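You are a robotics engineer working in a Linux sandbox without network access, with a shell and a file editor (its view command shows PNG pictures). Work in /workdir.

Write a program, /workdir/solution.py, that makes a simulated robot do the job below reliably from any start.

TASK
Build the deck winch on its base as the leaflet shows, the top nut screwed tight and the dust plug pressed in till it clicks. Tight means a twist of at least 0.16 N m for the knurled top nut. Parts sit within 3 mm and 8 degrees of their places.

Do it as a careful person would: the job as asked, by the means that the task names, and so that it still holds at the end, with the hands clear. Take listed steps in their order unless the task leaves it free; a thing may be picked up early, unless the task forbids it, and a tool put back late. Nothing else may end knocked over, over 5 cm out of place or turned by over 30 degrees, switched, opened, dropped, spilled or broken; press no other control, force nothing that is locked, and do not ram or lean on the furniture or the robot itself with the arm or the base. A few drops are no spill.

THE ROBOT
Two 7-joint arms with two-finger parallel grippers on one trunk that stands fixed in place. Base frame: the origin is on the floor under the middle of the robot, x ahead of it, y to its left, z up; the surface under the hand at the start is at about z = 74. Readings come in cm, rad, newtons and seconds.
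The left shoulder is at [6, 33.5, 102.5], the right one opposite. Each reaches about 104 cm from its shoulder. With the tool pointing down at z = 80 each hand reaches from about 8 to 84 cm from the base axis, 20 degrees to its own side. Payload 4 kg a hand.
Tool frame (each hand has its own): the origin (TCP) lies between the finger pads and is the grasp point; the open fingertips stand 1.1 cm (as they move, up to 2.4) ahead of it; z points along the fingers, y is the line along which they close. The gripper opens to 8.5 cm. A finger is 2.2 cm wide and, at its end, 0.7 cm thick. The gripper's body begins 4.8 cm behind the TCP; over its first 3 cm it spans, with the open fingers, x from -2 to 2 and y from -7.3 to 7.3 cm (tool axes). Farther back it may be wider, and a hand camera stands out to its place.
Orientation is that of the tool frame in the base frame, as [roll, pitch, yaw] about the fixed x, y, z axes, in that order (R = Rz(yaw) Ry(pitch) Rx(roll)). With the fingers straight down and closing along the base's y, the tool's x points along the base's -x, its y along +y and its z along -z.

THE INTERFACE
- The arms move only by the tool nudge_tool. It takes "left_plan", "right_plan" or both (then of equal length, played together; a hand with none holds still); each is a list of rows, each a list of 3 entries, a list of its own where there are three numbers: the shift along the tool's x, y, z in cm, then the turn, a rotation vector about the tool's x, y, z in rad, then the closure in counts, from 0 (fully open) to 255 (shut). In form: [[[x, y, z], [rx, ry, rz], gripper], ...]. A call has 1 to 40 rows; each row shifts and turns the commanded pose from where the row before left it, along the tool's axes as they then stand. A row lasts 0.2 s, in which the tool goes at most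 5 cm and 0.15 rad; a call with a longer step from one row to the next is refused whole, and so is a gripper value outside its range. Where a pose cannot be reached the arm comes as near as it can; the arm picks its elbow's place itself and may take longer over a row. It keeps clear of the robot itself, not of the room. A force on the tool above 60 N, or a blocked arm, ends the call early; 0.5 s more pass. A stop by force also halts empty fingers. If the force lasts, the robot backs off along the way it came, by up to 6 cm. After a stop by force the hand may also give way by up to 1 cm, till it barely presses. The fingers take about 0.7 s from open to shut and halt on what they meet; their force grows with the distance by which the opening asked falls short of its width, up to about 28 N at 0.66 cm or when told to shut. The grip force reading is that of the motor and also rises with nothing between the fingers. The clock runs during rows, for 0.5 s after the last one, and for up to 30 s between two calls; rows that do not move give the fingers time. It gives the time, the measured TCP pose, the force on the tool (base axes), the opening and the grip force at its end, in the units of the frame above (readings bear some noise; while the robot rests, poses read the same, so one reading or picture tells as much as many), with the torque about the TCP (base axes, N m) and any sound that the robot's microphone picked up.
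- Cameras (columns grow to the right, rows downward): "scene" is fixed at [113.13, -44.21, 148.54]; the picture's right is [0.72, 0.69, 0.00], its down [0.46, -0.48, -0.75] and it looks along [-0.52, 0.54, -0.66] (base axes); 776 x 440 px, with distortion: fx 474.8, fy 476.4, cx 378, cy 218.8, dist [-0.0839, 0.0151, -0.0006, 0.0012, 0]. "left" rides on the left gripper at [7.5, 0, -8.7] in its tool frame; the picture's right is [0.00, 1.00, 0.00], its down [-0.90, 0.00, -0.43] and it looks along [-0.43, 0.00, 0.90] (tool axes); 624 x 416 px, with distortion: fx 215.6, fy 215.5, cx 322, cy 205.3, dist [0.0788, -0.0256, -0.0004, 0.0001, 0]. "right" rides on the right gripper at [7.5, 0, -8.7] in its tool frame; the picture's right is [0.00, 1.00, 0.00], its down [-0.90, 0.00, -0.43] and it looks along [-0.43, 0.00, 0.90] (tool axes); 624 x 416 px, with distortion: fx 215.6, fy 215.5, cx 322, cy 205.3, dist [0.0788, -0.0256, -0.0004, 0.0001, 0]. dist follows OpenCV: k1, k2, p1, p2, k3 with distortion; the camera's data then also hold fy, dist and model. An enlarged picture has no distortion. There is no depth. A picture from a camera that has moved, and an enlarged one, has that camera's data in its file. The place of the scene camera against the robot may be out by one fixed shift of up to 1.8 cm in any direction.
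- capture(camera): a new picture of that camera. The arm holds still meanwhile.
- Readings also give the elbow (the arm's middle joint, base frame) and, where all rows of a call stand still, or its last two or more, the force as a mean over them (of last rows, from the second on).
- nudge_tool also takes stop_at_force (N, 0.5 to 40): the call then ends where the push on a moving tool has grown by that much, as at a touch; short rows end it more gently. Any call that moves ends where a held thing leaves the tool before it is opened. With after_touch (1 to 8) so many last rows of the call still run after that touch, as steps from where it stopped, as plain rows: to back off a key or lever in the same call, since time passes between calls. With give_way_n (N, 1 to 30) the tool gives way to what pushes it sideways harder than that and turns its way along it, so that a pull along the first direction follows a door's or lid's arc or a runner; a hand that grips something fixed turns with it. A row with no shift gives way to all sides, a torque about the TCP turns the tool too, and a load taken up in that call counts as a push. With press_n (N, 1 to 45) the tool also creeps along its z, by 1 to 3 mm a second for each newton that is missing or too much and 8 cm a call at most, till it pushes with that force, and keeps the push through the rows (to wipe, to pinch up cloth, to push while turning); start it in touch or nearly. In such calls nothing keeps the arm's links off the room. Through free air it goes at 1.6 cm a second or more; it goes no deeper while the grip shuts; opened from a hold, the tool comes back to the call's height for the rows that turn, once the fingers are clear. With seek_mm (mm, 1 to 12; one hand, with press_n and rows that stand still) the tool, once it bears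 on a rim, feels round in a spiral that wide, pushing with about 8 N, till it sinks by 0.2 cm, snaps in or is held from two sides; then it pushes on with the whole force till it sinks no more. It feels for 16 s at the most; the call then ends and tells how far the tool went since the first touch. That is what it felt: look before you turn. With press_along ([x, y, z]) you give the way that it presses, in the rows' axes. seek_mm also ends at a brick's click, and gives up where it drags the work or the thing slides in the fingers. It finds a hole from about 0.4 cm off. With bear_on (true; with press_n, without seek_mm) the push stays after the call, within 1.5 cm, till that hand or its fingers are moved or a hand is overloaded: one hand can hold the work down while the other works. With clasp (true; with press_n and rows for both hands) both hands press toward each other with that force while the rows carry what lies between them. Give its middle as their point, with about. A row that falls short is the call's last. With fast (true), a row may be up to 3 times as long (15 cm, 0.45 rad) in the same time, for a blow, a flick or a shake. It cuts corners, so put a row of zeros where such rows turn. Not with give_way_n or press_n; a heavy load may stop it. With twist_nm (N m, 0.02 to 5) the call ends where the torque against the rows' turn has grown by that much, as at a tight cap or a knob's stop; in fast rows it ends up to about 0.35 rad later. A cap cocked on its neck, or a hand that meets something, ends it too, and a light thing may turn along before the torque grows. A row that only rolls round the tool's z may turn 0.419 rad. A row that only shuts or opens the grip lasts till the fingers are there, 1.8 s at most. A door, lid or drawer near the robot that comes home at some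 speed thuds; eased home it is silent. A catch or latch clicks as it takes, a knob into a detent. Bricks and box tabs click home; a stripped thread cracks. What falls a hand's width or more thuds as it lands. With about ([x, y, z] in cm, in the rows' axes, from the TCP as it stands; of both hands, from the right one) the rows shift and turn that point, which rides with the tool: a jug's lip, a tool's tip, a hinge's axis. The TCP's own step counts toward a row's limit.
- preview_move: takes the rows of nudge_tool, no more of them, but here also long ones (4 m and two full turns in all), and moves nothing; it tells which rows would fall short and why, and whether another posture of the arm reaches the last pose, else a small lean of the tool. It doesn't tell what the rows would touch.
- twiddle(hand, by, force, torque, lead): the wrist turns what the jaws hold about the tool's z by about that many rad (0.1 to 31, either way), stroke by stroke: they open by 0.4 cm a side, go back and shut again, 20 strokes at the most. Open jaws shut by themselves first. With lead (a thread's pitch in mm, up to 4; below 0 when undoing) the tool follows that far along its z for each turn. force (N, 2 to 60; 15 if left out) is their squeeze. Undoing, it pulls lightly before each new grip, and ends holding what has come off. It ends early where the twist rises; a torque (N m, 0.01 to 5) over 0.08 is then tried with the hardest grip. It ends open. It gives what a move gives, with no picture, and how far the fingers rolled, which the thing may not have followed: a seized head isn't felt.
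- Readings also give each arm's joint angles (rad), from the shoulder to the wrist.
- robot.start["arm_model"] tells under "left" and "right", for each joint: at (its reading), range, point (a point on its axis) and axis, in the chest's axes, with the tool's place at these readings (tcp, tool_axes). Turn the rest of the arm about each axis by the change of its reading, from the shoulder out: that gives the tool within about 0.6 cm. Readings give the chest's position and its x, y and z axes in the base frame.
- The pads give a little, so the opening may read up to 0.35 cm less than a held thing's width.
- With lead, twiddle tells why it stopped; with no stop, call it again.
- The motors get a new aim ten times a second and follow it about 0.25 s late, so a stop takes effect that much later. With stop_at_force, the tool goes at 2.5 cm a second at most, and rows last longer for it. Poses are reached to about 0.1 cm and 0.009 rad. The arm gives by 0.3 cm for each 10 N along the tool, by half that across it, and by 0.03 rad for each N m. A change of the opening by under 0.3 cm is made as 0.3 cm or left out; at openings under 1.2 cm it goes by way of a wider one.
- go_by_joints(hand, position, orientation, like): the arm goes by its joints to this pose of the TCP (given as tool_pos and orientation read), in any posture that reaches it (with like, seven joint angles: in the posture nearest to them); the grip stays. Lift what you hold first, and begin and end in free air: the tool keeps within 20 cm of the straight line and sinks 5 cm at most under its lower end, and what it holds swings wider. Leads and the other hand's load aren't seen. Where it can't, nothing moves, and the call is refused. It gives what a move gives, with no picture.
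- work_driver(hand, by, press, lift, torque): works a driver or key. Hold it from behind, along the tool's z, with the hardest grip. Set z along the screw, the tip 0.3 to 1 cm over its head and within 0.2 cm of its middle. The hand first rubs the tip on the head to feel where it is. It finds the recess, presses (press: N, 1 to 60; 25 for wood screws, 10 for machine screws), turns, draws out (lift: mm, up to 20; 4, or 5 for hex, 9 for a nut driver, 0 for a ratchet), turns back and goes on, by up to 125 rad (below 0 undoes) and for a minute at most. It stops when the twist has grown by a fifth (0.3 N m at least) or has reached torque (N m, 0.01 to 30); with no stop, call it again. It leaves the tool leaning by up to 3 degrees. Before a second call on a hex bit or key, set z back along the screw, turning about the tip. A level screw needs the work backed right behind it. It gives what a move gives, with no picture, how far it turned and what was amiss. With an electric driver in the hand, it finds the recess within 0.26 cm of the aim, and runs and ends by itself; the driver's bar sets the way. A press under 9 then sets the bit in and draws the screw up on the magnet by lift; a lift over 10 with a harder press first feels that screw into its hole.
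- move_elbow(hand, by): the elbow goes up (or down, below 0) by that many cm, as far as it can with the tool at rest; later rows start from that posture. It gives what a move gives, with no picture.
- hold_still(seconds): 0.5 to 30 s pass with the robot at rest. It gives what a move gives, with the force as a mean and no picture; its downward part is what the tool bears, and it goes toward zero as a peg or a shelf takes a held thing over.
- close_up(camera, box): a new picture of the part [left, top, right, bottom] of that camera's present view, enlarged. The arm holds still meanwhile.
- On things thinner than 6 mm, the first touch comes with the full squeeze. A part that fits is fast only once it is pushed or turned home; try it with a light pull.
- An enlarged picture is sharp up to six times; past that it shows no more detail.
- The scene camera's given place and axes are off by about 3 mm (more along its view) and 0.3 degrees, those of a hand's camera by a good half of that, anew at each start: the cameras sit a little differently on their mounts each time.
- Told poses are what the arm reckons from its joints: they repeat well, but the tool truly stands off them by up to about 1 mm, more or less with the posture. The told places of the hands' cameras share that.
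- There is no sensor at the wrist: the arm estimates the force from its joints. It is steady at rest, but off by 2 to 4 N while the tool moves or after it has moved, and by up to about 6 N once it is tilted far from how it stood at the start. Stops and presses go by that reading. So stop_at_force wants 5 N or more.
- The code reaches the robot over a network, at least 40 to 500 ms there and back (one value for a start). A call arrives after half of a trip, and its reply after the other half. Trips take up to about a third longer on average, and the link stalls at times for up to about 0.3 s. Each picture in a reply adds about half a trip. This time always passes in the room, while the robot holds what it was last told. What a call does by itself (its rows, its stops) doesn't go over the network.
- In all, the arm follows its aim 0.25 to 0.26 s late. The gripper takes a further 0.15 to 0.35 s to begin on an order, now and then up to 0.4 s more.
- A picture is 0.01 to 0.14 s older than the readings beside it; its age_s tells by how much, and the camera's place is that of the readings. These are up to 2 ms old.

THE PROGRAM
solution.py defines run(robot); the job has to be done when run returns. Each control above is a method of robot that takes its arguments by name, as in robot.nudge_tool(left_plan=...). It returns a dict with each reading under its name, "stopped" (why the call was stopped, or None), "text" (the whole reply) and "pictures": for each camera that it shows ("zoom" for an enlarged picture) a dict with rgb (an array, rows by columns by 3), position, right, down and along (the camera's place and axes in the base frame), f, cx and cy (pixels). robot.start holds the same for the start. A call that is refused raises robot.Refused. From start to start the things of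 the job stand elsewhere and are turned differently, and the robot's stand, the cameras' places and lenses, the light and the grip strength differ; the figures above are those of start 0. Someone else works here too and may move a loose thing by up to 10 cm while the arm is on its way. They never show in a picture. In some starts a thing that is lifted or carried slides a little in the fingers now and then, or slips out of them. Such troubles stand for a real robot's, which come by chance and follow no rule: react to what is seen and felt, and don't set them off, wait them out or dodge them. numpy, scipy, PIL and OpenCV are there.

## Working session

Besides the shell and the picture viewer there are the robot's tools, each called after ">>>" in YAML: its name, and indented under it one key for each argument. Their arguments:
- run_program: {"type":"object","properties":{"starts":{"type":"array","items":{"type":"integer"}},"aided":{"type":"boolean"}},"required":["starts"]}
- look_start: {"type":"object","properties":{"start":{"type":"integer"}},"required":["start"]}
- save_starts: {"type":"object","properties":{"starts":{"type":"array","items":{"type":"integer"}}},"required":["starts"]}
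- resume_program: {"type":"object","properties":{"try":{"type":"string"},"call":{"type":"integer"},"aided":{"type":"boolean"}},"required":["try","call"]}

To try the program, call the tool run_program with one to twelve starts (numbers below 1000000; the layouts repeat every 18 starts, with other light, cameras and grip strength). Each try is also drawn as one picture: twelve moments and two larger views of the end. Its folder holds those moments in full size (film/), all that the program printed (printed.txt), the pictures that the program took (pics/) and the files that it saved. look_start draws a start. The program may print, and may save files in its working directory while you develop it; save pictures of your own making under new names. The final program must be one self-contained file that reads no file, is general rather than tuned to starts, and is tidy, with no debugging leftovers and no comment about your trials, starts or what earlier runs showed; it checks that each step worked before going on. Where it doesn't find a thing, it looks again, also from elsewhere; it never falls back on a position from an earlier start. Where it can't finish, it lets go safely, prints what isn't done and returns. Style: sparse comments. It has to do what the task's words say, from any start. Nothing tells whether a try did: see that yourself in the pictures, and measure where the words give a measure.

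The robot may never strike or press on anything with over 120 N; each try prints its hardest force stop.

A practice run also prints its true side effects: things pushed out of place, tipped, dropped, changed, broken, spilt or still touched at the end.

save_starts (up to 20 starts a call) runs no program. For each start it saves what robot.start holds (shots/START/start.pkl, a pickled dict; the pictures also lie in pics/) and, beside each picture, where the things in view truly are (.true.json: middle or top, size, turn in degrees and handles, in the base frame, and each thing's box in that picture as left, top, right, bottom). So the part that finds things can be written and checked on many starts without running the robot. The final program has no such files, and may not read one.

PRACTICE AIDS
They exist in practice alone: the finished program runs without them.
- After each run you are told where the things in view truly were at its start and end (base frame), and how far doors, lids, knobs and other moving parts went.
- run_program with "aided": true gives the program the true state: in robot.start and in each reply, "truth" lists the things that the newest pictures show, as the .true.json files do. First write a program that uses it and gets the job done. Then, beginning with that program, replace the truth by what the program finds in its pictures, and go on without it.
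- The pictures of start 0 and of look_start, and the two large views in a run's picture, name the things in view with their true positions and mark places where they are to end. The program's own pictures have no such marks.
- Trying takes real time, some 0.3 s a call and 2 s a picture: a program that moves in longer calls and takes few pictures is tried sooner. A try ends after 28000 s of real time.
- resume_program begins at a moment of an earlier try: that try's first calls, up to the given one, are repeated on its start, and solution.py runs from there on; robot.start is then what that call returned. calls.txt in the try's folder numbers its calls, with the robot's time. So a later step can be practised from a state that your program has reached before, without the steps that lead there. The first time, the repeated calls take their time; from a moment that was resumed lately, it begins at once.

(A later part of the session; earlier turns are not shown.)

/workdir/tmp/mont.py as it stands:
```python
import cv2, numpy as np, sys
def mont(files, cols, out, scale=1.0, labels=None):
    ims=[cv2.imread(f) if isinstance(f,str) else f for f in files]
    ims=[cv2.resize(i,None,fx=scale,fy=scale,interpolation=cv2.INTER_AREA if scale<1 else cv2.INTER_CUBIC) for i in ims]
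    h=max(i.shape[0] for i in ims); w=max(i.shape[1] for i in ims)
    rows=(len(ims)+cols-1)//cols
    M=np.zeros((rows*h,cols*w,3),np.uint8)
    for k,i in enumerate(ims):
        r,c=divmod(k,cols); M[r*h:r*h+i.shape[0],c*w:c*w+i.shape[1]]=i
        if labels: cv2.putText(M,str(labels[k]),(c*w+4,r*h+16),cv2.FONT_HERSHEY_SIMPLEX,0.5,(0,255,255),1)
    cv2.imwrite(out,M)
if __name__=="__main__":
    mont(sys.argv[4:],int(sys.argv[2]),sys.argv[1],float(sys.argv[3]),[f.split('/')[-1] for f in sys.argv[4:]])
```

```bash
cd /workdir; cat dev/p4_plan.py
```

```text
# ---------------------------------------------------------------- planning

SLACK = 1.0
TRAVEL = 8.0
STRETCH = 71.8
YAWS = np.arange(0, 360, 15) * DEG


def hand_points(boxes, pad_gap, gap):
    """Points on the faces of the hand's boxes."""
    points = []
    for i, (low, high) in enumerate(boxes):
        step = pad_gap if i < 2 else gap if i < 14 else 1.3
        grow = 0.4 * (i >= 16)
        axes = [np.linspace(a - grow, b + grow, math.ceil((b - a + 2 * grow) / step) + 1) for a, b in zip(low, high)]
        grid = np.stack(np.meshgrid(*axes, indexing="ij"), 3)
        skin = np.ones(grid.shape[:3], bool)
        skin[1:-1, 1:-1, 1:-1] = False
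        points.append(grid[skin])
    return np.concatenate(points)


@functools.lru_cache(None)
def underside(width, tilt):
    """The lowest points of a tilted hand about its TCP, as it shuts on or lets go of that width."""
    boxes, shut = hand_boxes(width + SLACK), hand_boxes(width)
    boxes[:14, 1, 2], boxes[8:14] = shut[:14, 1, 2], shut[8:14]
    points = hand_points(boxes, 0.4, 0.7) @ attitude(0, tilt).T
    points = points[np.argsort(points[:, 2])]
    cell = np.where(points[:, 2:] < 3, 0.2, 0.7)
    return points[np.unique(np.round(points[:, :2] / cell) * cell, axis=0, return_index=True)[1]]


class Grip:
    """A way to hold a part: the tool's tilt and the TCP's offset from the foot while the part stands upright."""

    def __init__(self, part, tilt, offset, cost=0.0):
        self.part, self.tilt, self.offset, self.cost = part, tilt, np.array(offset, float), cost

    def pose(self, foot, yaw, lean=0.0):
        return np.r_[foot + rot(EZ * yaw) @ rot(EY * lean) @ self.offset, yaw, self.tilt + lean]

    def held(self):
        """The part's frame in the tool's."""
        return Frame(self.offset, attitude(0, self.tilt)).inverse()


@functools.lru_cache(None)
def grips(part):
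    """The part's axis crosses the pads' front edge `aside` from its middle, at the height `end`."""
    found, (low, high) = [], part.band
    for tilt in np.array([-60, -48, -36, -24, -12, 0, 12, 24, 33, 41, 48, 60]) * DEG:
        R = attitude(0, tilt)
        for aside, end in itertools.product((-0.7, -0.35, 0, 0.35, 0.7), part.pad_end + np.array([0, 0.2, 0.4, 0.65, 1])):
            z = np.linspace(low, high, 20)
            x = aside + (z - end) * math.sin(tilt)
            met = (z >= end - 1e-6) & (abs(x) < 0.95)
            if met.mean() > 0.3:
                cost = (4 * (1 - met.mean()) + 1.5 * abs(x[met].mean()) + (tilt / 0.7) ** 2 + end - part.pad_end)
                found.append(Grip(part, tilt, EZ * end - R @ [aside, 0, tip_ahead(part.width)], cost))
    return found


def stances(part, frame):
    """A part's place as (foot, yaws of the jaws, lean), in each way that it can be read."""
    axis = frame.R[:, 2]
    if axis[2] > 0.95:
        return [(frame.o, YAWS, 0.0)]
    if axis[2] < -0.95:
        return [(frame.o, YAWS, lean) for lean in (-math.pi, math.pi)]
    ends = [(frame.o, axis)] + [(frame.o + axis * part.height, -axis)] * part.two_way
    return [(foot, np.array([math.atan2(s * a[1], s * a[0])]), s * math.acos(a[2])) for foot, a in ends for s in (-1, 1)]


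def free_poses(room, grip, places):
    """The poses of a grip at a place in which the hand touches nothing else, and what their tightness costs."""
    poses, costs = np.zeros((0, 5)), np.zeros(0)
    for foot, yaws, lean in places:
        tilt = round(grip.tilt + lean, 2)
        if abs(tilt) > 65 * DEG:
            continue
        offset = rot(EY * lean) @ grip.offset
        x, y, z = np.r_[[offset], underside(grip.part.width, tilt) + offset].T
        c, s = np.cos(yaws)[:, None], np.sin(yaws)[:, None]
        points = np.stack([c * x - s * y, s * x + c * y, 0 * c + z], 2) + foot
        gaps = (room.clearance(points[:, 1:]) > np.array([[0.07], [0.12], [0.16], [0.16]])).sum(0)
        poses = np.r_[poses, np.c_[points[:, 0], yaws, 0 * yaws + grip.tilt + lean][gaps > 0]]
        costs = np.r_[costs, np.array([0, 3.0, 1.0, 0.3, 0])[gaps[gaps > 0]]]
    return poses, costs


class Chain:
    """An arm's kinematics."""

    def __init__(self, start, name):
        model = start["arm_model"][name]
        self.chest = Frame(start["chest position"], np.array(start["chest axes"], float).T)
        self.at, self.points = np.array(model["at"], float), np.array(model["point"], float)
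        self.axes = np.array([np.array(a) / norm(a) for a in model["axis"]])
        self.tool = Frame(model["tcp"], np.array(model["tool_axes"], float).T)
        self.low, self.high = np.array(model["range"], float).T
        self.shoulder, self.hand = self.chest(self.points[1]), norm(self.points[5] - self.tool.o)
        self.spin = -np.sign(self.axes[6] @ self.tool.R[:, 2])

    def forward(self, joints):
        R, o, points, axes = self.chest.R, self.chest.o, [], []
        for point, axis, turn in zip(self.points, self.axes, joints - self.at):
            points.append(R @ point + o)
            axes.append(R @ axis)
            R = R @ rot(axis * turn)
            o = points[-1] - R @ point
        return Frame(o, R) @ self.tool, np.array(points), np.array(axes)

    def span(self, poses):
        """The distance from shoulder to wrist that poses ask for."""
        yaw, tilt = poses[..., 3], poses[..., 4]
        back = np.stack([np.cos(yaw) * np.sin(tilt), np.sin(yaw) * np.sin(tilt), np.cos(tilt)], -1)
        return np.linalg.norm(poses[..., :3] + self.hand * back - self.shoulder, axis=-1)

    def track(self, joints, poses, room):
        """The joints after following poses; None where a joint runs out or the arm nears the leaflet."""
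        if self.span(poses[1:]).max() > STRETCH:
            return None
        for pose in resample(poses, 3.0, 0.15, False):
            goal = tool_frame(pose)
            for _ in range(2):
                tool, points, axes = self.forward(joints)
                J = np.r_[np.cross(axes, tool.o - points).T / 100, axes.T]
                miss = np.r_[(goal.o - tool.o) / 100, rotvec(goal.R @ tool.R.T)]
                joints = joints + J.T @ np.linalg.solve(J @ J.T + 1e-6 * np.eye(6), miss)
            links = np.concatenate([np.linspace(points[a], points[b], 8) for a, b in ((1, 3), (3, 5), (5, 6))])
            if (joints < self.low + 0.1).any() or (joints > self.high - 0.1).any() or room.off_leaflet(links) < 7:
                return None
        return joints


def resample(poses, step, turn, eased=True):
    """Poses along a path, its start left out, at most a step or a turn apart."""
    moves = np.diff(poses, axis=0)
    effort = np.maximum(np.linalg.norm(moves[:, :3], axis=1) / step, np.hypot(moves[:, 3], moves[:, 4]) / turn)
    done, n = np.r_[0, np.cumsum(effort + 1e-9)], math.ceil(effort.sum() + 1e-6) + 2 * eased
    pace = np.minimum(np.minimum(np.arange(n) + 1, n - np.arange(n)) / (3 if eased else 1), 1)
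    return np.stack([np.interp(np.cumsum(pace) / pace.sum() * done[-1], done, column) for column in poses.T], 1)


def raised(pose, by):
    return pose + [0, 0, by, 0, 0]


def bulk(width, grip=None):
    """Points of the hand and of what it holds, in the tool's frame."""
    points = hand_points(hand_boxes(width), 1.2, 1.6)
    return points if grip is None else np.r_[points, grip.held()(grip.part.cloud[::11])]


def safe_heights(room, points, poses):
    clouds = np.stack([tool_frame(pose)(points) for pose in poses])
    clear = np.minimum(room.clearance(clouds)[-1] - 1.0, clouds[..., 2].min(1) - room.level - TRAVEL)
    return poses[:, 2] - clear


def arch(room, points, corners):
    """Poses along a path at heights that clear all, without a dip."""
    poses = np.r_[corners[:1], resample(corners, 2.0, 0.15, False)]
    z = safe_heights(room, points, poses)
    z[[0, -1]] = np.maximum(z[[0, -1]], corners[[0, -1], 2])
    i = 0
    while i < len(z) - 1:
        k = i + 1 + np.argmax((z[i + 1:] - z[i]) / np.arange(1, len(z) - i))
        z[i:k + 1], i = np.linspace(z[i], z[k], k + 1 - i), k
    poses[:, 2] = z
    return poses


def route(chain, joints, room, points, start, goal, tries=40):
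    """A way up from one pose, across and down to another, as (the poses across, the joints at the goal)."""
    chance, ways = np.random.default_rng(0), []
    for attempt in range(tries):
        via = start + (goal - start) * np.clip(chance.uniform(-0.2, 1.2, 5), 0, 1)[[0, 0, 0, 3, 4]]
        via += chance.normal(size=5) * [6, 6, 0, 0, 0.25] * (attempt > tries / 4)
        poses = arch(room, points, np.array([start, via, goal] if attempt else [start, goal]))
        climb = poses[:, 2].max() - max(poses[0, 2], poses[-1, 2])
        if chain.span(poses).max() < STRETCH:
            ways.append((len(poses) + climb, attempt, poses))
        if attempt == tries - 1 or (attempt == 0 and climb < 7):
            for _, _, poses in sorted(ways)[:8]:
                end = chain.track(joints, np.r_[[start], poses, [goal]], room)
                if end is not None:
                    return poses, end
            ways = []
    return None


class Seat:
    """Where a part is to go: its foot when home, and how much higher it stands as it begins to enter."""

    def __init__(self, foot, entry=0.0, on_post=False, lean=0.0):
        self.foot, self.entry, self.on_post, self.lean = foot, entry, on_post, lean


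Carry = collections.namedtuple("Carry", "cost arm thing grip pick seat put")


def carries(arms, bench, thing, seat):
    """Ways to take a thing to a seat, the best first."""
    found, room = [], bench.room(thing)
    # A ring's own width keeps the fingers off the post that it goes down.
    there = bench.room(thing, post=False) if seat.on_post else room
    for grip in grips(thing.part):
        picks, pick_costs = free_poses(room, grip, stances(thing.part, thing.frame))
        puts, put_costs = free_poses(there, grip, [(seat.foot, YAWS, seat.lean)] if len(picks) else [])
        for arm in arms if len(puts) else ():
            (a, a_cost), (b, b_cost) = arm.judge(picks, TRAVEL), arm.judge(puts, max(seat.entry + 1.5, 4))
            cost = ((pick_costs + a_cost + 0.15 * abs(a[:, 3] - arm.pose()[3]))[:, None] + put_costs + b_cost
                    + 0.3 * abs(a[:, 3:4] - b[:, 3]) + grip.cost + 0.3 * arm.parked)
            for i in np.argsort(cost.min(1))[:4]:
                j = cost[i].argmin()
                if cost[i, j] < 100:
                    found.append(Carry(cost[i, j], arm, thing, grip, a[i], seat, b[j]))
    return sorted(found, key=lambda carry: carry.cost)


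def best_carry(arms, bench, thing, seat):
    """The best of those ways that the arm can follow."""
    failed, room, width = [], bench.room(thing), thing.part.width
    for carry in carries(arms, bench, thing, seat):
        arm, key = carry.arm, np.r_[carry.arm.side, carry.pick[3:], carry.put[3]]
        if len(failed) < 12 and all(norm(key - other) > 0.4 for other in failed):
            there = route(arm.chain, arm.joints(), room, bulk(width + SLACK), arm.pose(), carry.pick)
            if there and route(arm.chain, there[1], room, bulk(width, carry.grip), carry.pick, carry.put):
                return carry
            failed.append(key)
    return None


def free_spots(arms, bench, thing):
    """Bare places on the bench, those first that lie well for the arms, the thing and the base."""
    raster = bench.raster
    bare = np.uint8(bench.room(thing).heights[0].reshape(raster.shape) < bench.level + 0.1)
    free = cv2.distanceTransform(bare, cv2.DIST_L2, 5) * CELL - thing.part.radius
    spans = np.sort([np.linalg.norm(raster.xy - arm.chain.shoulder[:2], axis=2) for arm in arms], 0)
    ways = sum(np.linalg.norm(raster.xy - point[:2], axis=2) for point in (thing.frame.o, bench.base.o))
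    score = 50 + np.minimum(free, 6) - 0.06 * ways - 0.3 * abs(spans[0] - 52) - 0.1 * np.maximum(spans[-1] - 68, 0)
    for xy, _ in itertools.islice(raster.peaks(score * (free > 2.5), 1, 8), 8):
        yield np.r_[xy, bench.level]


def first_carry(arms, bench, things, seat):
    """Straight to the seat if any of the things can go so; else to a spot from which it can."""
    direct = [carry for carry in (best_carry(arms, bench, thing, seat) for thing in things) if carry]
    if direct:
        return min(direct, key=lambda carry: carry.cost)
    for thing in things:
        found, place = [], thing.frame
        for spot in free_spots(arms, bench, thing):
            first = best_carry(arms, bench, thing, Seat(spot))
            thing.frame = Frame(spot)
            second = first and best_carry(arms, bench, thing, seat)
            thing.frame = place
            found += [(first.cost + second.cost, first)] if second else []
            if len(found) == 3:
                break
        if found:
            return min(found, key=lambda pair: pair[0])[1]
    return None
```

```bash
cd /workdir; cat dev/p5_arm.py dev/p6_job.py
```

```text
# ---------------------------------------------------------------- the arms

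ALOFT, PARK = 106.0, (42, 47, 60, 0)


class Link:
    """The robot, with its latest readings."""

    def __init__(self, robot):
        self.robot, self.readings = robot, robot.start

    def call(self, control, **arguments):
        reply = getattr(self.robot, control)(**arguments)
        if "left_tool_pos" in reply:
            self.readings = reply
        return reply


class Arm:
    def __init__(self, link, name):
        self.link, self.name, self.side = link, name, SIDE[name]
        self.chain, self.lens = Chain(link.readings, name), link.readings["pictures"][name]
        self.mount, self.calibration = self.told_mount(self.lens), 0.0
        self.closure, self.parked, self.grip = 0, False, None
        self.turned = 0.0, self.joints()[6]
        self.mid_yaw = self.pose()[3] - self.chain.spin * self.joints()[6]

    def reading(self, key):
        return self.link.readings[f"{self.name}_{key}"]

    def joints(self):
        return np.array(self.reading("joint angles"), float)

    def frame(self):
        roll, pitch, yaw = self.reading("orientation")
        return Frame(self.reading("tool_pos"), rot(EZ * yaw) @ rot(EY * pitch) @ rot(EX * roll))

    def pose(self):
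        """The yaw counts whole turns, which the last joint tells."""
        frame, joint = self.frame(), self.joints()[6]
        guess = self.turned[0] + self.chain.spin * (joint - self.turned[1])
        self.turned = guess + wrap(math.atan2(-frame.R[0, 1], frame.R[1, 1]) - guess), joint
        return np.r_[frame.o, self.turned[0], math.atan2(frame.R[2, 0], -frame.R[2, 2])]

    def judge(self, poses, lift):
        """Poses with their yaws in this arm's range, and how awkward each is for it."""
        poses = poses.copy()
        off = wrap(poses[:, 3] - self.mid_yaw)
        poses[:, 3] = self.mid_yaw + off
        span = np.maximum(self.chain.span(poses), self.chain.span(raised(poses, lift)))
        across = -self.side * poses[:, 1]
        cost = (np.maximum(span - 66, 0) ** 2 / 20 + 3 * np.maximum(abs(off) - 2.3, 0) + np.maximum(across, 0) / 15
                + np.maximum(42 - span, 0) / 4)
        return poses, cost + 1000 * ((span > STRETCH - 0.2) | (across > 28))

    def width(self):
        return float(self.reading("grip_width"))

    def foot(self):
        """Where the foot of the held part is."""
        pose = self.pose()
        return pose[:3] - rot(EZ * pose[3]) @ rot(EY * (pose[4] - self.grip.tilt)) @ self.grip.offset

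    def call(self, control, **arguments):
        reply = self.link.call(control, **arguments)
        self.pose()
        if self.grip and ("left the tool" in (reply["stopped"] or "") or self.width() < self.grip.part.width - 0.6):
            part, self.grip = self.grip.part, None
            raise Trouble(f"the {part.name} left the fingers")
        return reply

    def move(self, poses, step=4.0, settle=False, touch=None):
        """Follows poses. With `touch` it ends at a push of so many newtons, and tells whether it did."""
        self.parked = False
        poses = np.r_[[self.pose()], np.reshape(poses, (-1, 5))]
        turn = 0.1 if self.grip else 0.135
        path = resample(poses, step, turn, touch is None)
        if len(path) > 37:
            halves = np.array_split(resample(poses, step, turn, False), 2)
            return self.move(halves[0], step, False, touch) or self.move(halves[1], step, settle, touch)
        rows, frame = [], self.frame()
        for goal in map(tool_frame, path):
            change, frame = frame.inverse() @ goal, goal
            rows.append([change.o.tolist(), rotvec(change.R).tolist(), self.closure])
        rows += [[[0, 0, 0], [0, 0, 0], self.closure]] * (3 * settle)
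        reply = self.call("nudge_tool", **{f"{self.name}_plan": rows}, **({"stop_at_force": touch} if touch else {}))
        if reply["stopped"] and not touch:
            raise Trouble(f"the {self.name} arm was stopped: {reply['stopped']}")
        if not reply["stopped"] and not touch and norm(self.pose()[:3] - path[-1, :3]) > 1.0:
            raise Trouble(f"the {self.name} arm fell short")
        return bool(reply["stopped"])

    def open_to(self, width):
        self.closure = int(np.clip(round((OPEN - width) / 0.0336), 0, 255))

    def jaws(self, width):
        self.open_to(width)
        self.call("nudge_tool", **{f"{self.name}_plan": [[[0, 0, 0], [0, 0, 0], self.closure]]})

    def travel(self, room, goal, opening=None):
        """Goes up and across till the hand is over a pose; empty jaws take their opening on the way."""
        points = bulk(self.width(), self.grip) if opening is None else np.r_[bulk(self.width()), bulk(opening)]
        way = route(self.chain, self.joints(), room, points, self.pose(), goal)
        if way is None:
            raise Trouble(f"the {self.name} arm has no free way")
        step = 2.5 if self.grip else 4.0
        if way[0][0, 2] > self.pose()[2] + 0.2:
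            self.move(way[0][0], step)
        if opening is not None:
            self.open_to(opening)
        self.move(way[0], step, settle=True)

    def told_mount(self, picture):
        axes = np.stack([picture[key] for key in ("right", "down", "along")], 1)
        mount = self.frame().inverse() @ Frame(picture["position"], axes)
        return Frame(mount.o, rot(rotvec(mount.R)))

    def picture(self, point=None, half=None):
        """The whole view, or the part of it that reaches `half` above and below a point in the tool's frame."""
        if point is None:
            return self.link.call("capture", camera=self.name)["pictures"][self.name]
        lens, (x, y, z) = self.lens, self.mount.inverse()(point)
        rows, columns = lens["rgb"].shape[:2]
        bulge = lens["f"] / z * (1 + lens["dist"][0] * (x * x + y * y) / z ** 2)
        size = np.clip(half * lens["f"] / z, rows / 12, rows / 2) * np.array([columns / rows, 1])
        middle = np.clip([lens["cx"] + bulge * x, lens["cy"] + bulge * y], size, [columns, rows] - size)
        box = [int(round(v)) for v in np.r_[middle - size, middle + size]]
        return self.link.call("close_up", camera=self.name, box=box)["pictures"]["zoom"]

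    def look(self, point, half):
        tool = self.frame()
        return View(self.picture(tool.inverse()(point), half), tool @ self.mount, tool, self.width())

    def calibrate(self):
        """Finds where the camera truly sits, from the open pads in its picture."""
        picture = self.picture([0, 0, 0], 4.5)
        mount = self.told_mount(picture)
        view, pads = View(picture, mount), pad_edges(OPEN)
        frame, support = max((fit([view], pads, Frame(mount.R[:, 2] * depth), shifts(*mount.R.T), 0.5)
                              for depth in (-0.6, -0.3, 0, 0.3, 0.6)), key=lambda found: found[1])
        note("calibrate", self.name, frame.o, support)
        if support > self.calibration:
            self.mount, self.calibration = mount.moved(-frame.o), support

    def aloft(self, x, y, yaw, tilt):
        """A pose above all that is on the bench, given for the left arm and mirrored for the right."""
        return np.array([x, y * self.side, ALOFT, yaw * DEG * self.side, tilt * DEG])

    def park(self, room=None):
        if not self.parked:
            if room is not None:
                self.travel(room, self.aloft(*PARK))
            self.move(self.aloft(*PARK))
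            self.parked = True


# ---------------------------------------------------------------- the job

Step = collections.namedtuple("Step", "part y home entry")
# Heights of each part's foot over the bench: when home, and as it begins to enter.
STEPS = [Step(PIN, PIN_CIRCLE, 1.7, DISC), Step(PIN, -PIN_CIRCLE, 1.7, DISC),
         Step(GEAR, PIN_CIRCLE, DISC, 4.2), Step(GEAR, -PIN_CIRCLE, DISC, 4.2),
         Step(WASHER, 0, COLLAR, POST), Step(BEARING, 0, 4.7, POST), Step(SPACER, 0, 6.5, POST),
         Step(BEARING, 0, 7.7, POST), Step(SHAFT, 0, 5.8, POST), Step(DRUM, 0, 2.8, 12.2),
         Step(NUT, 0, 10.5, 12.2), Step(PLUG, 0, 11.5, 12.2)]
NUT_TRAVEL, NUT_PITCH, NUT_TORQUE = 0.6, 2, 0.3
TOUCH = 8
OVERVIEWS = [(45.5, 37, 25, 0), (45.5, 12, 0, 0), (63, 12, 180, 25), (63, 37, 180, 25)]


class Job:
    def __init__(self, robot):
        self.link, self.bench = Link(robot), Bench()
        self.arms = [Arm(self.link, name) for name in SIDE]
        self.done = 0

    def use(self, arm):
        for other in self.arms:
            if other is not arm:
                other.park(self.bench.room())

    def survey(self):
        known = self.bench.others is not None
        for arm in self.arms:
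            arm.open_to(OPEN) if not known else None
            arm.park(self.bench.room() if known else None)
        views = []
        for arm in self.arms:
            shots = []
            arm.open_to(OPEN)
            for place in OVERVIEWS:
                arm.move(arm.aloft(*place), settle=True)
                if arm.calibration < 0.58:
                    arm.calibrate()
                shots += [(picture, arm.frame()) for picture in (arm.picture(), arm.picture([0, 0, 40], 20))]
            arm.park()
            views += [View(picture, tool @ arm.mount, tool) for picture, tool in shots]
        if not self.bench.read(views):
            raise GiveUp("the base or the leaflet is not to be seen")
        note("survey", self.bench.base.o, [(t.part.name, t.frame.o.round(1).tolist()) for t in self.bench.loose])

    def inspect(self, point, half):
        """A close picture of a point from straight above, by the arm that is best placed for it."""
        room, found = self.bench.room(), []
        for arm, yaw, tilt in itertools.product(self.arms, YAWS[::2], np.array([12, 25, 40]) * DEG):
            pose = np.r_[point - attitude(yaw, tilt) @ arm.mount([0, 0, 20]), yaw, tilt]
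            pose[2] = max(pose[2], safe_heights(room, bulk(OPEN), pose[None])[0])
            poses, cost = arm.judge(pose[None], 0)
            found.append((cost[0] + 0.3 * (pose[2] - point[2]) + 3 * abs(tilt - 25 * DEG) + arm.parked
                          + 0.2 * abs(poses[0, 3] - arm.pose()[3]), arm, poses[0]))
        for _, arm, pose in sorted(found, key=lambda option: option[0])[:12]:
            if route(arm.chain, arm.joints(), room, bulk(OPEN), arm.pose(), pose):
                self.use(arm)
                arm.travel(room, pose, OPEN)
                return arm.look(point, half)
        raise Trouble("there is no place to look from")

    def gauge_base(self):
        """The base, seen from near by, gives the bench's height."""
        bench = self.bench
        view = self.inspect(bench.base(EZ * DISC), 7.5)
        frame, support = max((fit([view], BASE, bench.base.moved(EZ * z), FLAT + SPIN + shifts(EZ), 0.5)
                              for z in (-0.3, 0, 0.3)), key=lambda found: found[1])
        note("gauge", frame.o, rotvec(frame.R), support)
        if support > 0.3:
            for thing in bench.loose:
                thing.frame = thing.frame.moved(EZ * (frame.o[2] - bench.level))
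            bench.base, bench.level = frame, frame.o[2]

    def take(self, carry):
        arm, thing, part, pose = carry.arm, carry.thing, carry.thing.part, carry.pick.copy()
        note("take", part.name, arm.name, thing.frame.o, "cost", carry.cost, "offset", carry.grip.offset, "tilt", carry.grip.tilt / DEG, "yaws", pose[3] / DEG, carry.put[3] / DEG)
        self.use(arm)
        arm.travel(self.bench.room(thing), pose, part.width + SLACK)
        view = arm.look(thing.middle(), part.radius + 2.5)
        frame, support = fit([view], part, thing.frame, FLAT, 0.7)
        note(" look", frame.o - thing.frame.o, support)
        if support < 0.25:
            self.bench.loose.remove(thing)
            raise Trouble(f"the {part.name} is not where it was")
        pose[:3] += frame.o - thing.frame.o
        thing.frame = frame
        arm.move(np.r_[pose[:2], arm.pose()[2], pose[3:]], 1.0) if norm((pose - arm.pose())[:2]) > 0.3 else None
        arm.move(raised(pose, max(frame(part.cloud)[:, 2].max() - tool_frame(pose)(bulk(part.width))[:, 2].min(), 0) + 0.8), 2.5)
        touched = arm.move(pose, 0.5, settle=True, touch=TOUCH)
        note(" down", arm.pose() - pose, touched, arm.reading("contact_force"))
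        if touched and arm.pose()[2] > pose[2] + 0.3:
            raise Trouble(f"the fingers met something above the {part.name}")
        arm.jaws(0)
        note(" shut", arm.width(), arm.pose() - pose, arm.reading("contact_force"))
        if not -0.45 < arm.width() - part.width < 0.25:
            arm.jaws(part.width + SLACK)
            raise Trouble(f"the jaws did not shut on the {part.name}")
        self.bench.loose.remove(thing)
        lean = pose[4] - carry.grip.tilt
        offset = carry.grip.offset + rot(-EY * lean) @ rot(-EZ * pose[3]) @ (arm.pose() - pose)[:3] * [1, 0, 1]
        arm.grip = Grip(part, arm.pose()[4] - lean, offset)
        arm.move(raised(arm.pose(), 1.5), 0.5)

    def regauge(self, arm, view):
        """Measures how the part sits in the fingers."""
        part, tool = arm.grip.part, arm.frame()
        frame = tool @ arm.grip.held()
        pinch = frame(EZ * np.mean(part.band))
        x, y, z = frame.R.T
        moves = shifts(x, y, z) + [(np.cross(0.2 * y, frame.o - pinch), 0.2 * y)]
        found, support = fit([view], part, frame, moves, 0.35, np.array([0, 0, 1500, 1500.0]), margin=-0.02)
        note(" hold", frame.inverse()(found.o), rotvec(frame.R.T @ found.R)[1] / DEG, support)
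        if support > 0.25:
            lean = rotvec(frame.R.T @ found.R)[1]
            if abs(lean) < 2.5 * DEG:
                found, lean = fit([view], part, frame, moves[:3], 0.35, np.array([0, 0, 1500.0]), margin=-0.02)[0], 0
                note(" hold", frame.inverse()(found.o))
            tilt = arm.grip.tilt - lean
            arm.grip = Grip(part, tilt, -attitude(0, tilt) @ tool.inverse()(found.o))

    def sight(self, arm, view, seat):
        """Where the seat is, as this picture shows the base and what is on it."""
        bench = self.bench
        held = Thing(arm.grip.part, arm.frame() @ arm.grip.held())
        group = Group(bench.base, [Thing(BASE, bench.base)] + bench.fitted, [held])
        frame, support = fit([view], group, bench.base, FLAT + shifts(EZ), 0.3, np.array([0, 0, 1500.0]))
        note(" base", frame.o - bench.base.o, support)
        return seat.foot + (frame.o - bench.base.o) * (support > 0.25)

    def aim(self, arm, foot, yaw):
        """Brings the held part's foot to a point."""
        for _ in range(3):
            arm.move(arm.grip.pose(foot, yaw), 1.0, settle=True)
            note(" aim", arm.foot() - foot, (arm.pose()[4] - arm.grip.tilt) / DEG)
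            if norm((arm.foot() - foot)[:2]) < 0.05:
                break

    def insert(self, carry):
        arm, seat, part, yaw = carry.arm, carry.seat, carry.thing.part, carry.put[3]
        arm.travel(self.bench.room(), carry.put)
        arm.move(arm.grip.pose(seat.foot + EZ * (seat.entry + 0.6), yaw), 2.0, settle=True)
        for attempt in range(4):
            view = arm.look(arm.foot() + EZ * part.height / 3, max(3.4, part.radius + 1.2, part.height / 1.5))
            self.regauge(arm, view)
            foot = self.sight(arm, view, seat)
            self.aim(arm, foot + EZ * (seat.entry + 0.4), yaw)
            goal = raised(arm.pose(), foot[2] - arm.foot()[2] - 0.3)
            touched = arm.move(goal, 0.4, settle=True, touch=TOUCH)
            note(" sink", arm.foot() - foot, touched, arm.reading("contact_force"), arm.width())
            if arm.foot()[2] < foot[2] + 0.3:
                return
            arm.move(arm.grip.pose(foot + EZ * (seat.entry + 0.6), yaw), 1.0, settle=True)
        raise Trouble(f"the {part.name} does not go in")

    def set_down(self, carry):
        arm, foot, yaw = carry.arm, carry.seat.foot, carry.put[3]
        arm.travel(self.bench.room(), carry.put)
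        arm.move(arm.grip.pose(foot + EZ * 1.5, yaw), 2.0, settle=True)
        self.regauge(arm, arm.look(arm.foot() + EZ * carry.thing.part.height / 3, 3.4))
        arm.move(arm.grip.pose(foot + EZ * 1.0, yaw), 1.0)
        arm.move(arm.grip.pose(foot - EZ * 0.1, yaw), 0.3, settle=True, touch=TOUCH - 2)
        self.bench.loose.append(self.let_go(arm))

    def let_go(self, arm):
        thing, arm.grip = Thing(arm.grip.part, Frame(arm.foot())), None
        arm.jaws(thing.part.width + SLACK)
        arm.move(raised(arm.pose(), 2.0), 0.7, settle=True)
        return thing

    def press_plug(self, arm):
        for force in (16, 10, 10):
            arm.move(raised(arm.pose(), -2.0), 0.2, settle=True, touch=force)
            note(" press", arm.foot(), arm.reading("contact_force"), self.link.readings.get("heard"))
            if self.link.readings.get("heard"):
                return
        raise Trouble("the plug did not click")

    def tighten(self, nut):
        room, grip = self.bench.room(nut), Grip(NUT, 0.0, EZ * (0.3 + tip_ahead(NUT.width)))
        found = []
        for arm in self.arms:
            poses, costs = arm.judge(np.array([grip.pose(nut.frame.o, yaw) for yaw in YAWS]), 2.0)
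            costs += 0.5 * abs(poses[:, 3] - arm.mid_yaw) + 0.3 * abs(poses[:, 3] - arm.pose()[3]) + arm.parked
            found += [(cost, arm, pose) for cost, pose in zip(costs, poses)]
        _, arm, pose = min(found, key=lambda option: option[0])
        self.use(arm)
        arm.travel(room, pose, NUT.width + SLACK)
        arm.move(raised(pose, 1.5), 1.0)
        arm.move(pose, 0.5, settle=True, touch=TOUCH)
        note(" over nut", arm.name, arm.pose() - pose)
        rolled = 0.0
        for _ in range(5):
            reply = arm.call("twiddle", hand=arm.name, by=12.0, force=25, torque=NUT_TORQUE, lead=NUT_PITCH)
            rolled += reply["fingers rolled"]
            note(" twiddle", rolled, reply["stopped"], arm.pose(), reply.get("heard"))
            if "torque asked" in (reply["stopped"] or ""):
                break
        else:
            raise Trouble("the nut does not get tight")
        nut.frame = nut.frame.moved(-EZ * NUT_TRAVEL)
        arm.open_to(arm.width())
        arm.move(raised(arm.pose(), 2.0), 0.7, settle=True)
        return arm

    def check(self, arm, thing):
        view = arm.look(thing.middle(), max(3.4, thing.part.radius + 1.2))
        others = [Thing(BASE, self.bench.base)] + [t for t in self.bench.fitted if t is not thing]
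        frame, support = fit([view], Group(thing.frame, [thing], others), thing.frame, FLAT + shifts(EZ), 0.3)
        note(" check", frame.o - thing.frame.o, support)

    def fit_part(self, step):
        bench, part = self.bench, step.part
        seat = Seat(bench.base([0, step.y, step.home]), step.entry - step.home, part in (WASHER, BEARING, SPACER))
        while True:
            things = [thing for thing in bench.loose if thing.part is part]
            if not things:
                raise Trouble(f"no {part.name} is to be seen")
            carry = first_carry(self.arms, bench, things, seat)
            if carry is None:
                raise Trouble(f"the {part.name} cannot be taken")
            self.take(carry)
            if carry.seat is seat:
                break
            self.set_down(carry)
        self.insert(carry)
        arm = carry.arm
        if part is PLUG:
            self.press_plug(arm)
        self.let_go(arm)
        thing = Thing(part, Frame(seat.foot))
        bench.fitted.append(thing)
        if part is NUT:
            arm = self.tighten(thing)
        self.check(arm, thing)

    def run(self):
        self.survey()
        self.gauge_base()
        for step in STEPS:
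            for _ in range(3):
                try:
                    self.fit_part(step)
                    break
                except Trouble as trouble:
                    print(f"Trouble: {trouble}.")
                    if any(arm.grip for arm in self.arms):
                        raise GiveUp(str(trouble))
                    self.survey()
            else:
                raise GiveUp(f"the {step.part.name} could not be fitted")
            self.done += 1
        for arm in self.arms:
            arm.park(self.bench.room())


def run(robot):
    job = Job(robot)
    try:
        job.run()
        print("The winch is built.")
    except GiveUp as reason:
        print(f"Gave up: {reason}.")
```

```bash
cd /workdir; cat dev/off.py tmp/mock.py; cat runs/021_start1/printed.txt | head -150; ls runs
```

```text
import glob, json, pickle, sys, time
sys.path.insert(0,'/workdir/tmp'); sys.path.insert(0,'/workdir/dev')
for _f in sorted(glob.glob('/workdir/dev/p[0-9]_*.py')): exec(compile(open(_f).read(),_f,'exec'))
from meas import load
def note(*a): print(*a)
from mont import mont
np.set_printoptions(precision=3, suppress=True, linewidth=170)
def euler(o): return rot(EZ*o[2])@rot(EY*o[1])@rot(EX*o[0])
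_a=np.array([-.4302,0,.9027]); _a/=norm(_a)
def nominal(h): return Frame([7.507,0,-8.709 if h=='left' else -8.752],np.stack([EY,np.cross(_a,EY),_a],1))
def shots(run):
    log=pickle.load(open(run+'/log.pkl','rb')); files=sorted(glob.glob(run+'/pics/*.png'))[3:]; out=[]; last=None
    for n,k,r,p in log:
        if 'left_tool_pos' in r: last=r
        if p:
            h=k['camera']; f=files.pop(0)
            out.append(dict(h=h,pic=load(f[:-4]),box=k.get('box'),tool=None if h=='scene' else Frame(last[h+'_tool_pos'],euler(last[h+'_orientation'])),w=last.get(h+'_grip_width'),f=f))
    return out
def overlay(v,shape,frame,margin=0.06,gamma=1,col=(0,0,255),im=None,k=1):
    if im is None: im=cv2.resize(cv2.cvtColor((255*(np.clip(v.rgb,0,255)/255)**gamma).astype(np.uint8),cv2.COLOR_RGB2BGR),None,fx=k,fy=k,interpolation=cv2.INTER_CUBIC)
    P=frame(shape.edges(frame.inverse()(v.camera.o))[0]); P=P[v.sees(P,margin)]
    for u in (v.pixels(P)+.5)*k-.5: cv2.circle(im,(int(round(u[0])),int(round(u[1]))),1,col,-1)
    return im
RUNS={int(d.split('start')[1])%18:d for d in glob.glob('/workdir/runs/007_*')+glob.glob('/workdir/runs/019_*')+glob.glob('/workdir/runs/020_*')}
def truth(s):
    T={}
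    for f in glob.glob(f'/workdir/shots/{s%18}/pics/*.true.json'):
        for t in json.load(open(f))['things']: T[(t['name'],tuple(t['centre']))]=t
    return list(T.values())
def bgr(v,gamma=1): return cv2.cvtColor((255*(np.clip(v.rgb,0,255)/255)**gamma).astype(np.uint8),cv2.COLOR_RGB2BGR)
def survey_views(s):
    S=shots(RUNS[s]); M={}; V=[]
    for sh in S:
        if sh['box'] and sh['box'][1]==190:
            m=nominal(sh['h']); v=View(sh['pic'],m,None)
            fr,sup=max([fit([v],pad_edges(OPEN),Frame(m.R[:,2]*d),shifts(*m.R.T),0.5) for d in (-.6,-.3,0,.3,.6)],key=lambda a:a[1])
            M[sh['h']]=m.moved(-fr.o)
    for sh in S:
        if not(sh['box'] and sh['box'][1]>150):
            v=View(sh['pic'],sh['tool']@M[sh['h']],sh['tool']); v.h=sh['h']; V.append(v)
    return V
exec(open('/workdir/dev/off.py').read())
PARTS={p.name:p for p in COUNTS}
def bench(s):
    d=pickle.load(open('/workdir/tmp/benches.pkl','rb'))[s]; b=Bench(); b.base=Frame(*d['base']); b.leaflet=Frame(*d['leaflet']); b.others=d['others']
    b.loose=[Thing(PARTS[n],Frame(o)) for n,o in d['loose']]; return b
class L:
    def __init__(s,st): s.readings=dict(st)
def put_arm(arm,q):
    f=arm.chain.forward(q)[0]; from scipy.spatial.transform import Rotation as Rot
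    r=arm.link.readings; r[arm.name+'_joint angles']=q; r[arm.name+'_tool_pos']=f.o; r[arm.name+'_orientation']=Rot.from_matrix(f.R).as_euler('xyz'); arm.pose()
def swivel(arm):
    p=arm.chain.forward(arm.joints())[1]; u=(p[5]-p[1])/norm(p[5]-p[1]); e=p[3]-p[1]; e-=u*(e@u); up=EZ-u*u[2]; return round(math.degrees(math.atan2(np.cross(up,e)@u,up@e)))*-arm.side
STEPS=[(PIN,(0,3.1,1.7),1.6),(PIN,(0,-3.1,1.7),1.6),(GEAR,(0,3.1,2.7),2.1),(GEAR,(0,-3.1,2.7),2.1),(WASHER,(0,0,4.3),7.5),(BEARING,(0,0,4.7),7.1),(SPACER,(0,0,6.5),5.3),(BEARING,(0,0,7.7),4.1),(SHAFT,(0,0,5.8),6),(DRUM,(0,0,2.8),10.4),(NUT,(0,0,9.9),3.3),(PLUG,(0,0,11.4),1.8)]
def park(arm): return np.array([42,47*arm.side,106,arm.side*60*DEG,0])
def go(arm,room,pts,goal):
    r=route(arm.chain,arm.joints(),room,pts,arm.pose(),goal)
    if r is None: print('   NO ROUTE',arm.name,arm.pose(),goal); return 0
    put_arm(arm,r[1]); return r[0][:,2].max()
if __name__=='__main__':
  for s in map(int,sys.argv[1:]) if len(sys.argv)>1 else range(18):
    b=bench(s); link=L(pickle.load(open(f'/workdir/shots/{s}/start.pkl','rb'))); arms=[Arm(link,h) for h in SIDE]
    for a in arms: go(a,b.room(),bulk(OPEN),park(a)); a.parked=True
    print('layout',s,b.base.o)
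    for part,foot,lift in STEPS:
      seat=Seat(b.base(foot),lift-1,part in (WASHER,BEARING,SPACER))
      for _ in range(3):
        t=time.time(); c=first_carry(arms,b,[th for th in b.loose if th.part is part],seat); t=time.time()-t
        if not c:
            th=[t for t in b.loose if t.part is part][0]; print('  !!',part.name,th.frame.o,round(t,1))
        else:
            cost,arm,th,g,pick,_,put=c
            for a in arms:
                if a is not arm and not a.parked: go(a,b.room(),bulk(OPEN),park(a)); a.parked=True
            arm.parked=False; room=b.room(th); z1=go(arm,room,bulk(part.width+1),pick); z2=go(arm,room,bulk(part.width,g),put)
            print(f"   {part.name[-7:]:7} {th.frame.o[:2].round()} {arm.name[0]} c{cost:.1f} g{g.cost:.1f} tilt {g.tilt/DEG:.0f} yaw {pick[3]/DEG:.0f}>{put[3]/DEG:.0f} span {arm.chain.span(pick):.0f} {arm.chain.span(raised(put,lift)):.0f} z {z1:.0f} {z2:.0f} sw {swivel(arm)} t{t:.1f}",'' if c.seat is seat else f'RELAY {c.seat.foot}')
            if c.seat is not seat: th.frame=Frame(c.seat.foot); continue
        b.loose.remove(th); th.frame=Frame(seat.foot); b.fitted.append(th); break
[4] calibrate left [-0.09 -0.2  -0.07] 0.68
[18] calibrate right [-0.24  0.    0.12] 0.69
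[30] survey [56.96 -7.07 74.03] [('drum', [57.8, -34.4, 74.0]), ('top nut', [62.5, 10.2, 74.0]), ('thrust washer', [58.9, 22.9, 74.8]), ('roller bearing', [68.0, -5.7, 74.0]), ('roller bearing', [71.9, 29.0, 74.0]), ('bearing spacer', [45.3, -15.6, 74.0]), ('gear', [66.4, -15.3, 74.0]), ('gear', [72.6, 5.6, 74.0]), ('dust plug', [44.4, -5.9, 74.0]), ('drive shaft', [57.8, -20.2, 74.0]), ('gear pin', [67.5, 7.1, 74.0]), ('gear pin', [49.4, -5.2, 74.0])]
[32] gauge [56.98 -7.02 74.06] [ 0.  0. -0.] 0.80
[32] take gear pin left [67.47  7.11 74.06] cost 2.86 offset [0.51 0.   3.79] tilt 12.00 yaws 90.00 90.00
[36]  look [-0.03  0.03  0.  ] 0.67
[38]  down [-0.02  0.01  0.06 -0.    0.  ] False [-0.8, -1.0, 2.0]
[39]  shut 0.79 [-0.    0.02  0.07  0.01 -0.  ] [-1.4, -1.7, 2.4]
[44]  hold [-0.   -0.12  0.  ] -0.00 0.12
[44]  base [-0.01 -0.03 -0.04] 0.62
[45]  aim [-0.01 -0.03  0.01] -0.00
[46]  sink [-0.01  0.01  0.14] True [1.0, -1.4, 1.2] 0.79
[49]  check [0. 0. 0.] 0.00
[49] take gear pin right [49.39 -5.24 74.06] cost 5.38 offset [1.19 0.   3.85] tilt 12.00 yaws -180.00 -105.00
[54]  look [0.07 0.03 0.  ] 0.72
[56]  down [ 0.03  0.04  0.03  0.   -0.  ] False [-0.1, -0.1, 1.2]
[57]  shut 0.79 [ 0.04  0.05  0.04  0.   -0.  ] [0.0, 0.1, 1.5]
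[62]  hold [-0.01  0.01 -0.  ] 0.15 0.41
[62]  hold [-0.    0.01 -0.  ]
[62]  base [ 0.05  0.01 -0.02] 0.63
[63]  aim [ 0.02 -0.03  0.02] -0.17
[64]  sink [ 0.   -0.    0.16] True [0.3, -0.3, 1.6] 0.79
[67]  check [ 0.09 -0.    0.17] 0.70
[67] take gear right [ 66.35 -15.3   74.06] cost 2.08 offset [-0.5   0.    2.79] tilt -12.00 yaws -60.00 -90.00
[70]  look [-0.07  0.    0.  ] 0.43
[72]  down [-0.03 -0.01  0.    0.01  0.  ] False [0.7, -0.7, 1.0]
[73]  shut 2.74 [-0.02 -0.01  0.03  0.01  0.  ] [0.4, -0.9, 1.0]
[78]  hold [ 0.02  0.01 -0.02] 0.10 0.39
[78]  hold [ 0.03  0.01 -0.03]
[78]  base [ 0.01 -0.01 -0.03] 0.58
[79]  aim [-0.01  0.06 -0.  ] 0.46
[80]  aim [-0.03 -0.03 -0.04] -0.11
[81]  sink [0.02 0.02 0.  ] False [-0.2, -0.5, 5.1] 2.74
[84]  check [ 0.01 -0.04 -0.04] 0.37
[84] take gear right [72.57  5.56 74.06] cost 3.41 offset [0.97 0.   2.83] tilt 24.00 yaws -120.00 -90.00
[87]  look [-0.05 -0.04  0.  ] 0.49
[89]  down [ 0.    0.06  0.08 -0.    0.  ] False [0.3, -0.2, 1.2]
[90]  shut 2.77 [-0.01  0.05  0.05 -0.   -0.  ] [-0.1, 0.9, 1.5]
[95]  hold [-0.03  0.01 -0.02] 0.06 0.40
[95]  hold [-0.03  0.01 -0.02]
[95]  base [ 0.02  0.   -0.03] 0.59
[96]  aim [ 0.02 -0.03  0.02] 0.29
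[97]  sink [0.06 0.01 0.05] True [0.7, -0.8, 2.6] 2.77
[100]  check [ 0.05  0.01 -0.05] 0.32
[100] take thrust washer left [58.94 22.89 74.86] cost 2.85 offset [-0.   -0.    1.91] tilt 0.00 yaws 180.00 105.00
[105]  look [0.11 0.08 0.  ] 0.63
[107]  down [0.04 0.   0.04 0.   0.  ] False [1.0, -0.7, 1.8]
[108]  shut 4.39 [0.04 0.01 0.07 0.   0.  ] [0.9, -0.7, 1.9]
[113]  hold [ 0.02 -0.    0.  ] -0.31 0.57
[113]  hold [ 0.01 -0.    0.02]
[113]  base [ 0.03 -0.02 -0.04] 0.63
[114]  aim [-0.    0.02 -0.05] 0.00
[115]  sink [ 0.04 -0.    0.03] False [0.1, 0.4, 6.9] 4.39
[118]  check [ 0.01 -0.01  0.  ] 0.57
[118] take roller bearing left [71.9  28.98 74.06] cost 0.66 offset [0.   0.   2.67] tilt 0.00 yaws 105.00 105.00
[121]  look [-0.04 -0.09  0.  ] 0.56
[123]  down [ 0.01 -0.01  0.06 -0.    0.  ] False [1.1, -0.2, 1.9]
[124]  shut 3.56 [ 0.02  0.04  0.07 -0.   -0.  ] [0.4, 0.2, 2.4]
[129]  hold [0.04 0.   0.  ] 1.05 0.46
[129]  hold [ 0.06  0.   -0.01]
[129]  base [ 0.03 -0.01 -0.06] 0.58
[130]  aim [-0.01  0.06 -0.07] 0.00
[131]  aim [-0.01 -0.05  0.05] 0.17
[132]  sink [ 0.03 -0.04  0.04] False [-0.5, -0.6, 5.7] 3.56
[135]  check [ 0.03 -0.03 -0.03] 0.49
[135] take bearing spacer right [ 45.35 -15.63  74.06] cost 0.38 offset [0.   0.   2.58] tilt 0.00 yaws -30.00 -30.00
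[140]  look [-0.02  0.02  0.  ] 0.65
[142]  down [ 0.05  0.04  0.    0.   -0.  ] False [0.1, -0.1, 0.7]
[143]  shut 3.49 [ 0.06  0.04  0.02  0.   -0.  ] [0.1, -0.1, 0.7]
[148]  hold [ 0.06  0.01 -0.05] 0.39 0.61
[148]  hold [ 0.08  0.01 -0.07]
[148]  base [ 0.01  0.03 -0.04] 0.43
[149]  aim [ 0.01  0.04 -0.05] -0.40
[150]  sink [ 0.07 -0.01 -0.05] False [-0.5, 0.0, 4.1] 3.49
[153]  check [ 0.05  0.05 -0.08] 0.64
[153] take roller bearing right [68.02 -5.68 74.06] cost 0.41 offset [-0.14  0.    2.69] tilt -12.00 yaws -30.00 -30.00
[156]  look [-0.08  0.03  0.  ] 0.50
[158]  down [-0.09  0.02  0.   -0.   -0.  ] False [-0.4, 1.2, 1.6]
[159]  shut 3.53 [-0.09  0.03  0.02 -0.   -0.  ] [-0.3, 1.2, 1.5]
[164]  hold [-0.07  0.01  0.03] 0.80 0.49
[164]  hold [-0.02  0.01 -0.  ]
[164]  base [ 0.03  0.05 -0.02] 0.49
[165]  aim [-0.04  0.02  0.01] -0.46
[166]  sink [-0.02 -0.03 -0.02] False [-0.2, -0.9, 6.2] 3.53
[169]  check [ 0.02 -0.   -0.04] 0.50
[169] take drive shaft right [ 57.81 -20.24  74.06] cost 0.00 offset [0.   0.   7.63] tilt 0.00 yaws -30.00 -30.00
[172]  look [-0.07  0.    0.  ] 0.60
[174]  down [ 0.05  0.05 -0.04  0.   -0.01] False [0.1, -0.3, 1.9]
[175]  shut 2.20 [ 0.05  0.05 -0.02 -0.01 -0.01] [0.2, 0.3, 2.1]
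[180]  hold [ 0.01  0.   -0.03] 0.09 0.62
[180]  hold [ 0.01  0.   -0.03]
[180]  base [ 0.02 -0.   -0.07] 0.50
[181]  aim [-0.07  0.02 -0.01] -0.00
[182]  aim [ 0.02  0.04 -0.04] 0.23
[183]  sink [-0.    0.03  0.03] True [1.2, -0.5, 1.5] 2.20
[186]  check [ 0.04  0.   -0.03] 0.68
[186] take drum right [ 57.85 -34.43  74.06] cost 0.30 offset [0.   0.   6.45] tilt 0.00 yaws -30.00 -30.00
[188]  look [-0.01  0.05  0.  ] 0.66
[190]  down [ 0.04 -0.03  0.03  0.   -0.  ] False [0.1, -0.3, 0.9]
[191]  shut 5.76 [ 0.06 -0.01  0.08  0.   -0.  ] [1.1, 0.1, 0.8]
[196]  hold [ 0.06  0.01 -0.06] 0.16 0.73
[196]  hold [ 0.07  0.01 -0.06]
[196]  base [-0.01  0.03  0.  ] 0.81
[197]  aim [ 0.02 -0.05  0.05] -0.34
[198]  aim [-0.01  0.07  0.01] 0.34
[199]  aim [ 0.05 -0.04 -0.02] -0.29
[200]  sink [ 0.07 -0.02 -0.03] True [0.6, -0.6, -0.5] 5.76
[203]  check [ 0.1   0.03 -0.05] 0.70
[203] take top nut left [62.54 10.17 74.06] cost 0.96 offset [0.   0.   2.45] tilt 0.00 yaws 60.00 60.00
[208]  look [-0.07 -0.    0.  ] 0.70
[210]  down [ 0.04  0.01 -0.01  0.   -0.  ] False [1.7, -1.4, 0.8]
[211]  shut 4.43 [ 0.05  0.01  0.    0.   -0.  ] [1.8, -1.7, 1.1]
[216]  hold [ 0.01  0.   -0.03] 0.16 0.62
[216]  hold [ 0.02  0.   -0.04]
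[216]  base [ 0.09  0.03 -0.08] 0.45
[217]  aim [-0.03 -0.   -0.  ] 0.23
[218]  sink [-0.06 -0.02  0.02] True [0.6, -0.1, 1.4] 4.36
[223]  over nut left [ 0.01 -0.02 -0.01  0.    0.01]
[224]  twiddle 12.01 None [56.95 -7.05 86.71 -0.22  0.  ] None
[225]   * twiddle the twist at the wrist rose to the torque asked for {}
[225]  twiddle 18.87 the twist at the wrist rose to the torque asked for [56.97 -7.06 86.54  2.27 -0.  ] None
[227]  check [ 0.02 -0.02 -0.07] 0.67
[227] take dust plug right [44.44 -5.87 74.06] cost 0.50 offset [0.   0.   3.31] tilt 0.00 yaws -60.00 -60.00
[231]  look [0.03 0.1  0.  ] 0.70
[233]  down [ 0.06 -0.06  0.05 -0.    0.  ] False [0.8, 0.1, 0.3]
[234]  shut 2.48 [ 0.06 -0.06  0.07 -0.    0.  ] [0.9, 0.2, 0.6]
[239]  hold [ 0.    0.01 -0.02] 0.38 0.55
[239]  hold [ 0.03  0.01 -0.05]
[239]  base [-0.02  0.09  0.09] 0.53
[240]  aim [ 0.1  -0.06 -0.04] 0.00
[241]  aim [-0.01 -0.   -0.  ] -0.29
[242]  sink [-0.03 -0.   -0.09] True [0.5, -1.9, 2.0] 2.48
[243]   * nudge_tool stopped in row 8 (right hand): the force on the tool changed by as much as was asked; the commanded pose now lies on the row's line, as far along as the tool got {'heard': 'snap'}
[243]  press [56.97 -6.95 85.45] [0.7, -0.6, 1.0] snap
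[246]  check [ 0.    0.08 -0.13] 0.58
The winch is built.
[248] clock [582.6]
002_start0
003_start0
004_start0
005_start0
006_start0
007_start0
007_start1
007_start2
008_start0
009_start0
010_start0
011_start0
012_start0
013_start0
014_start0
015_start0
016_start0
017_start0
018_start0
019_start21
019_start22
019_start23
019_start24
019_start25
019_start26
019_start27
019_start28
020_start29
020_start30
020_start31
020_start32
020_start33
020_start34
020_start35
021_start1
```

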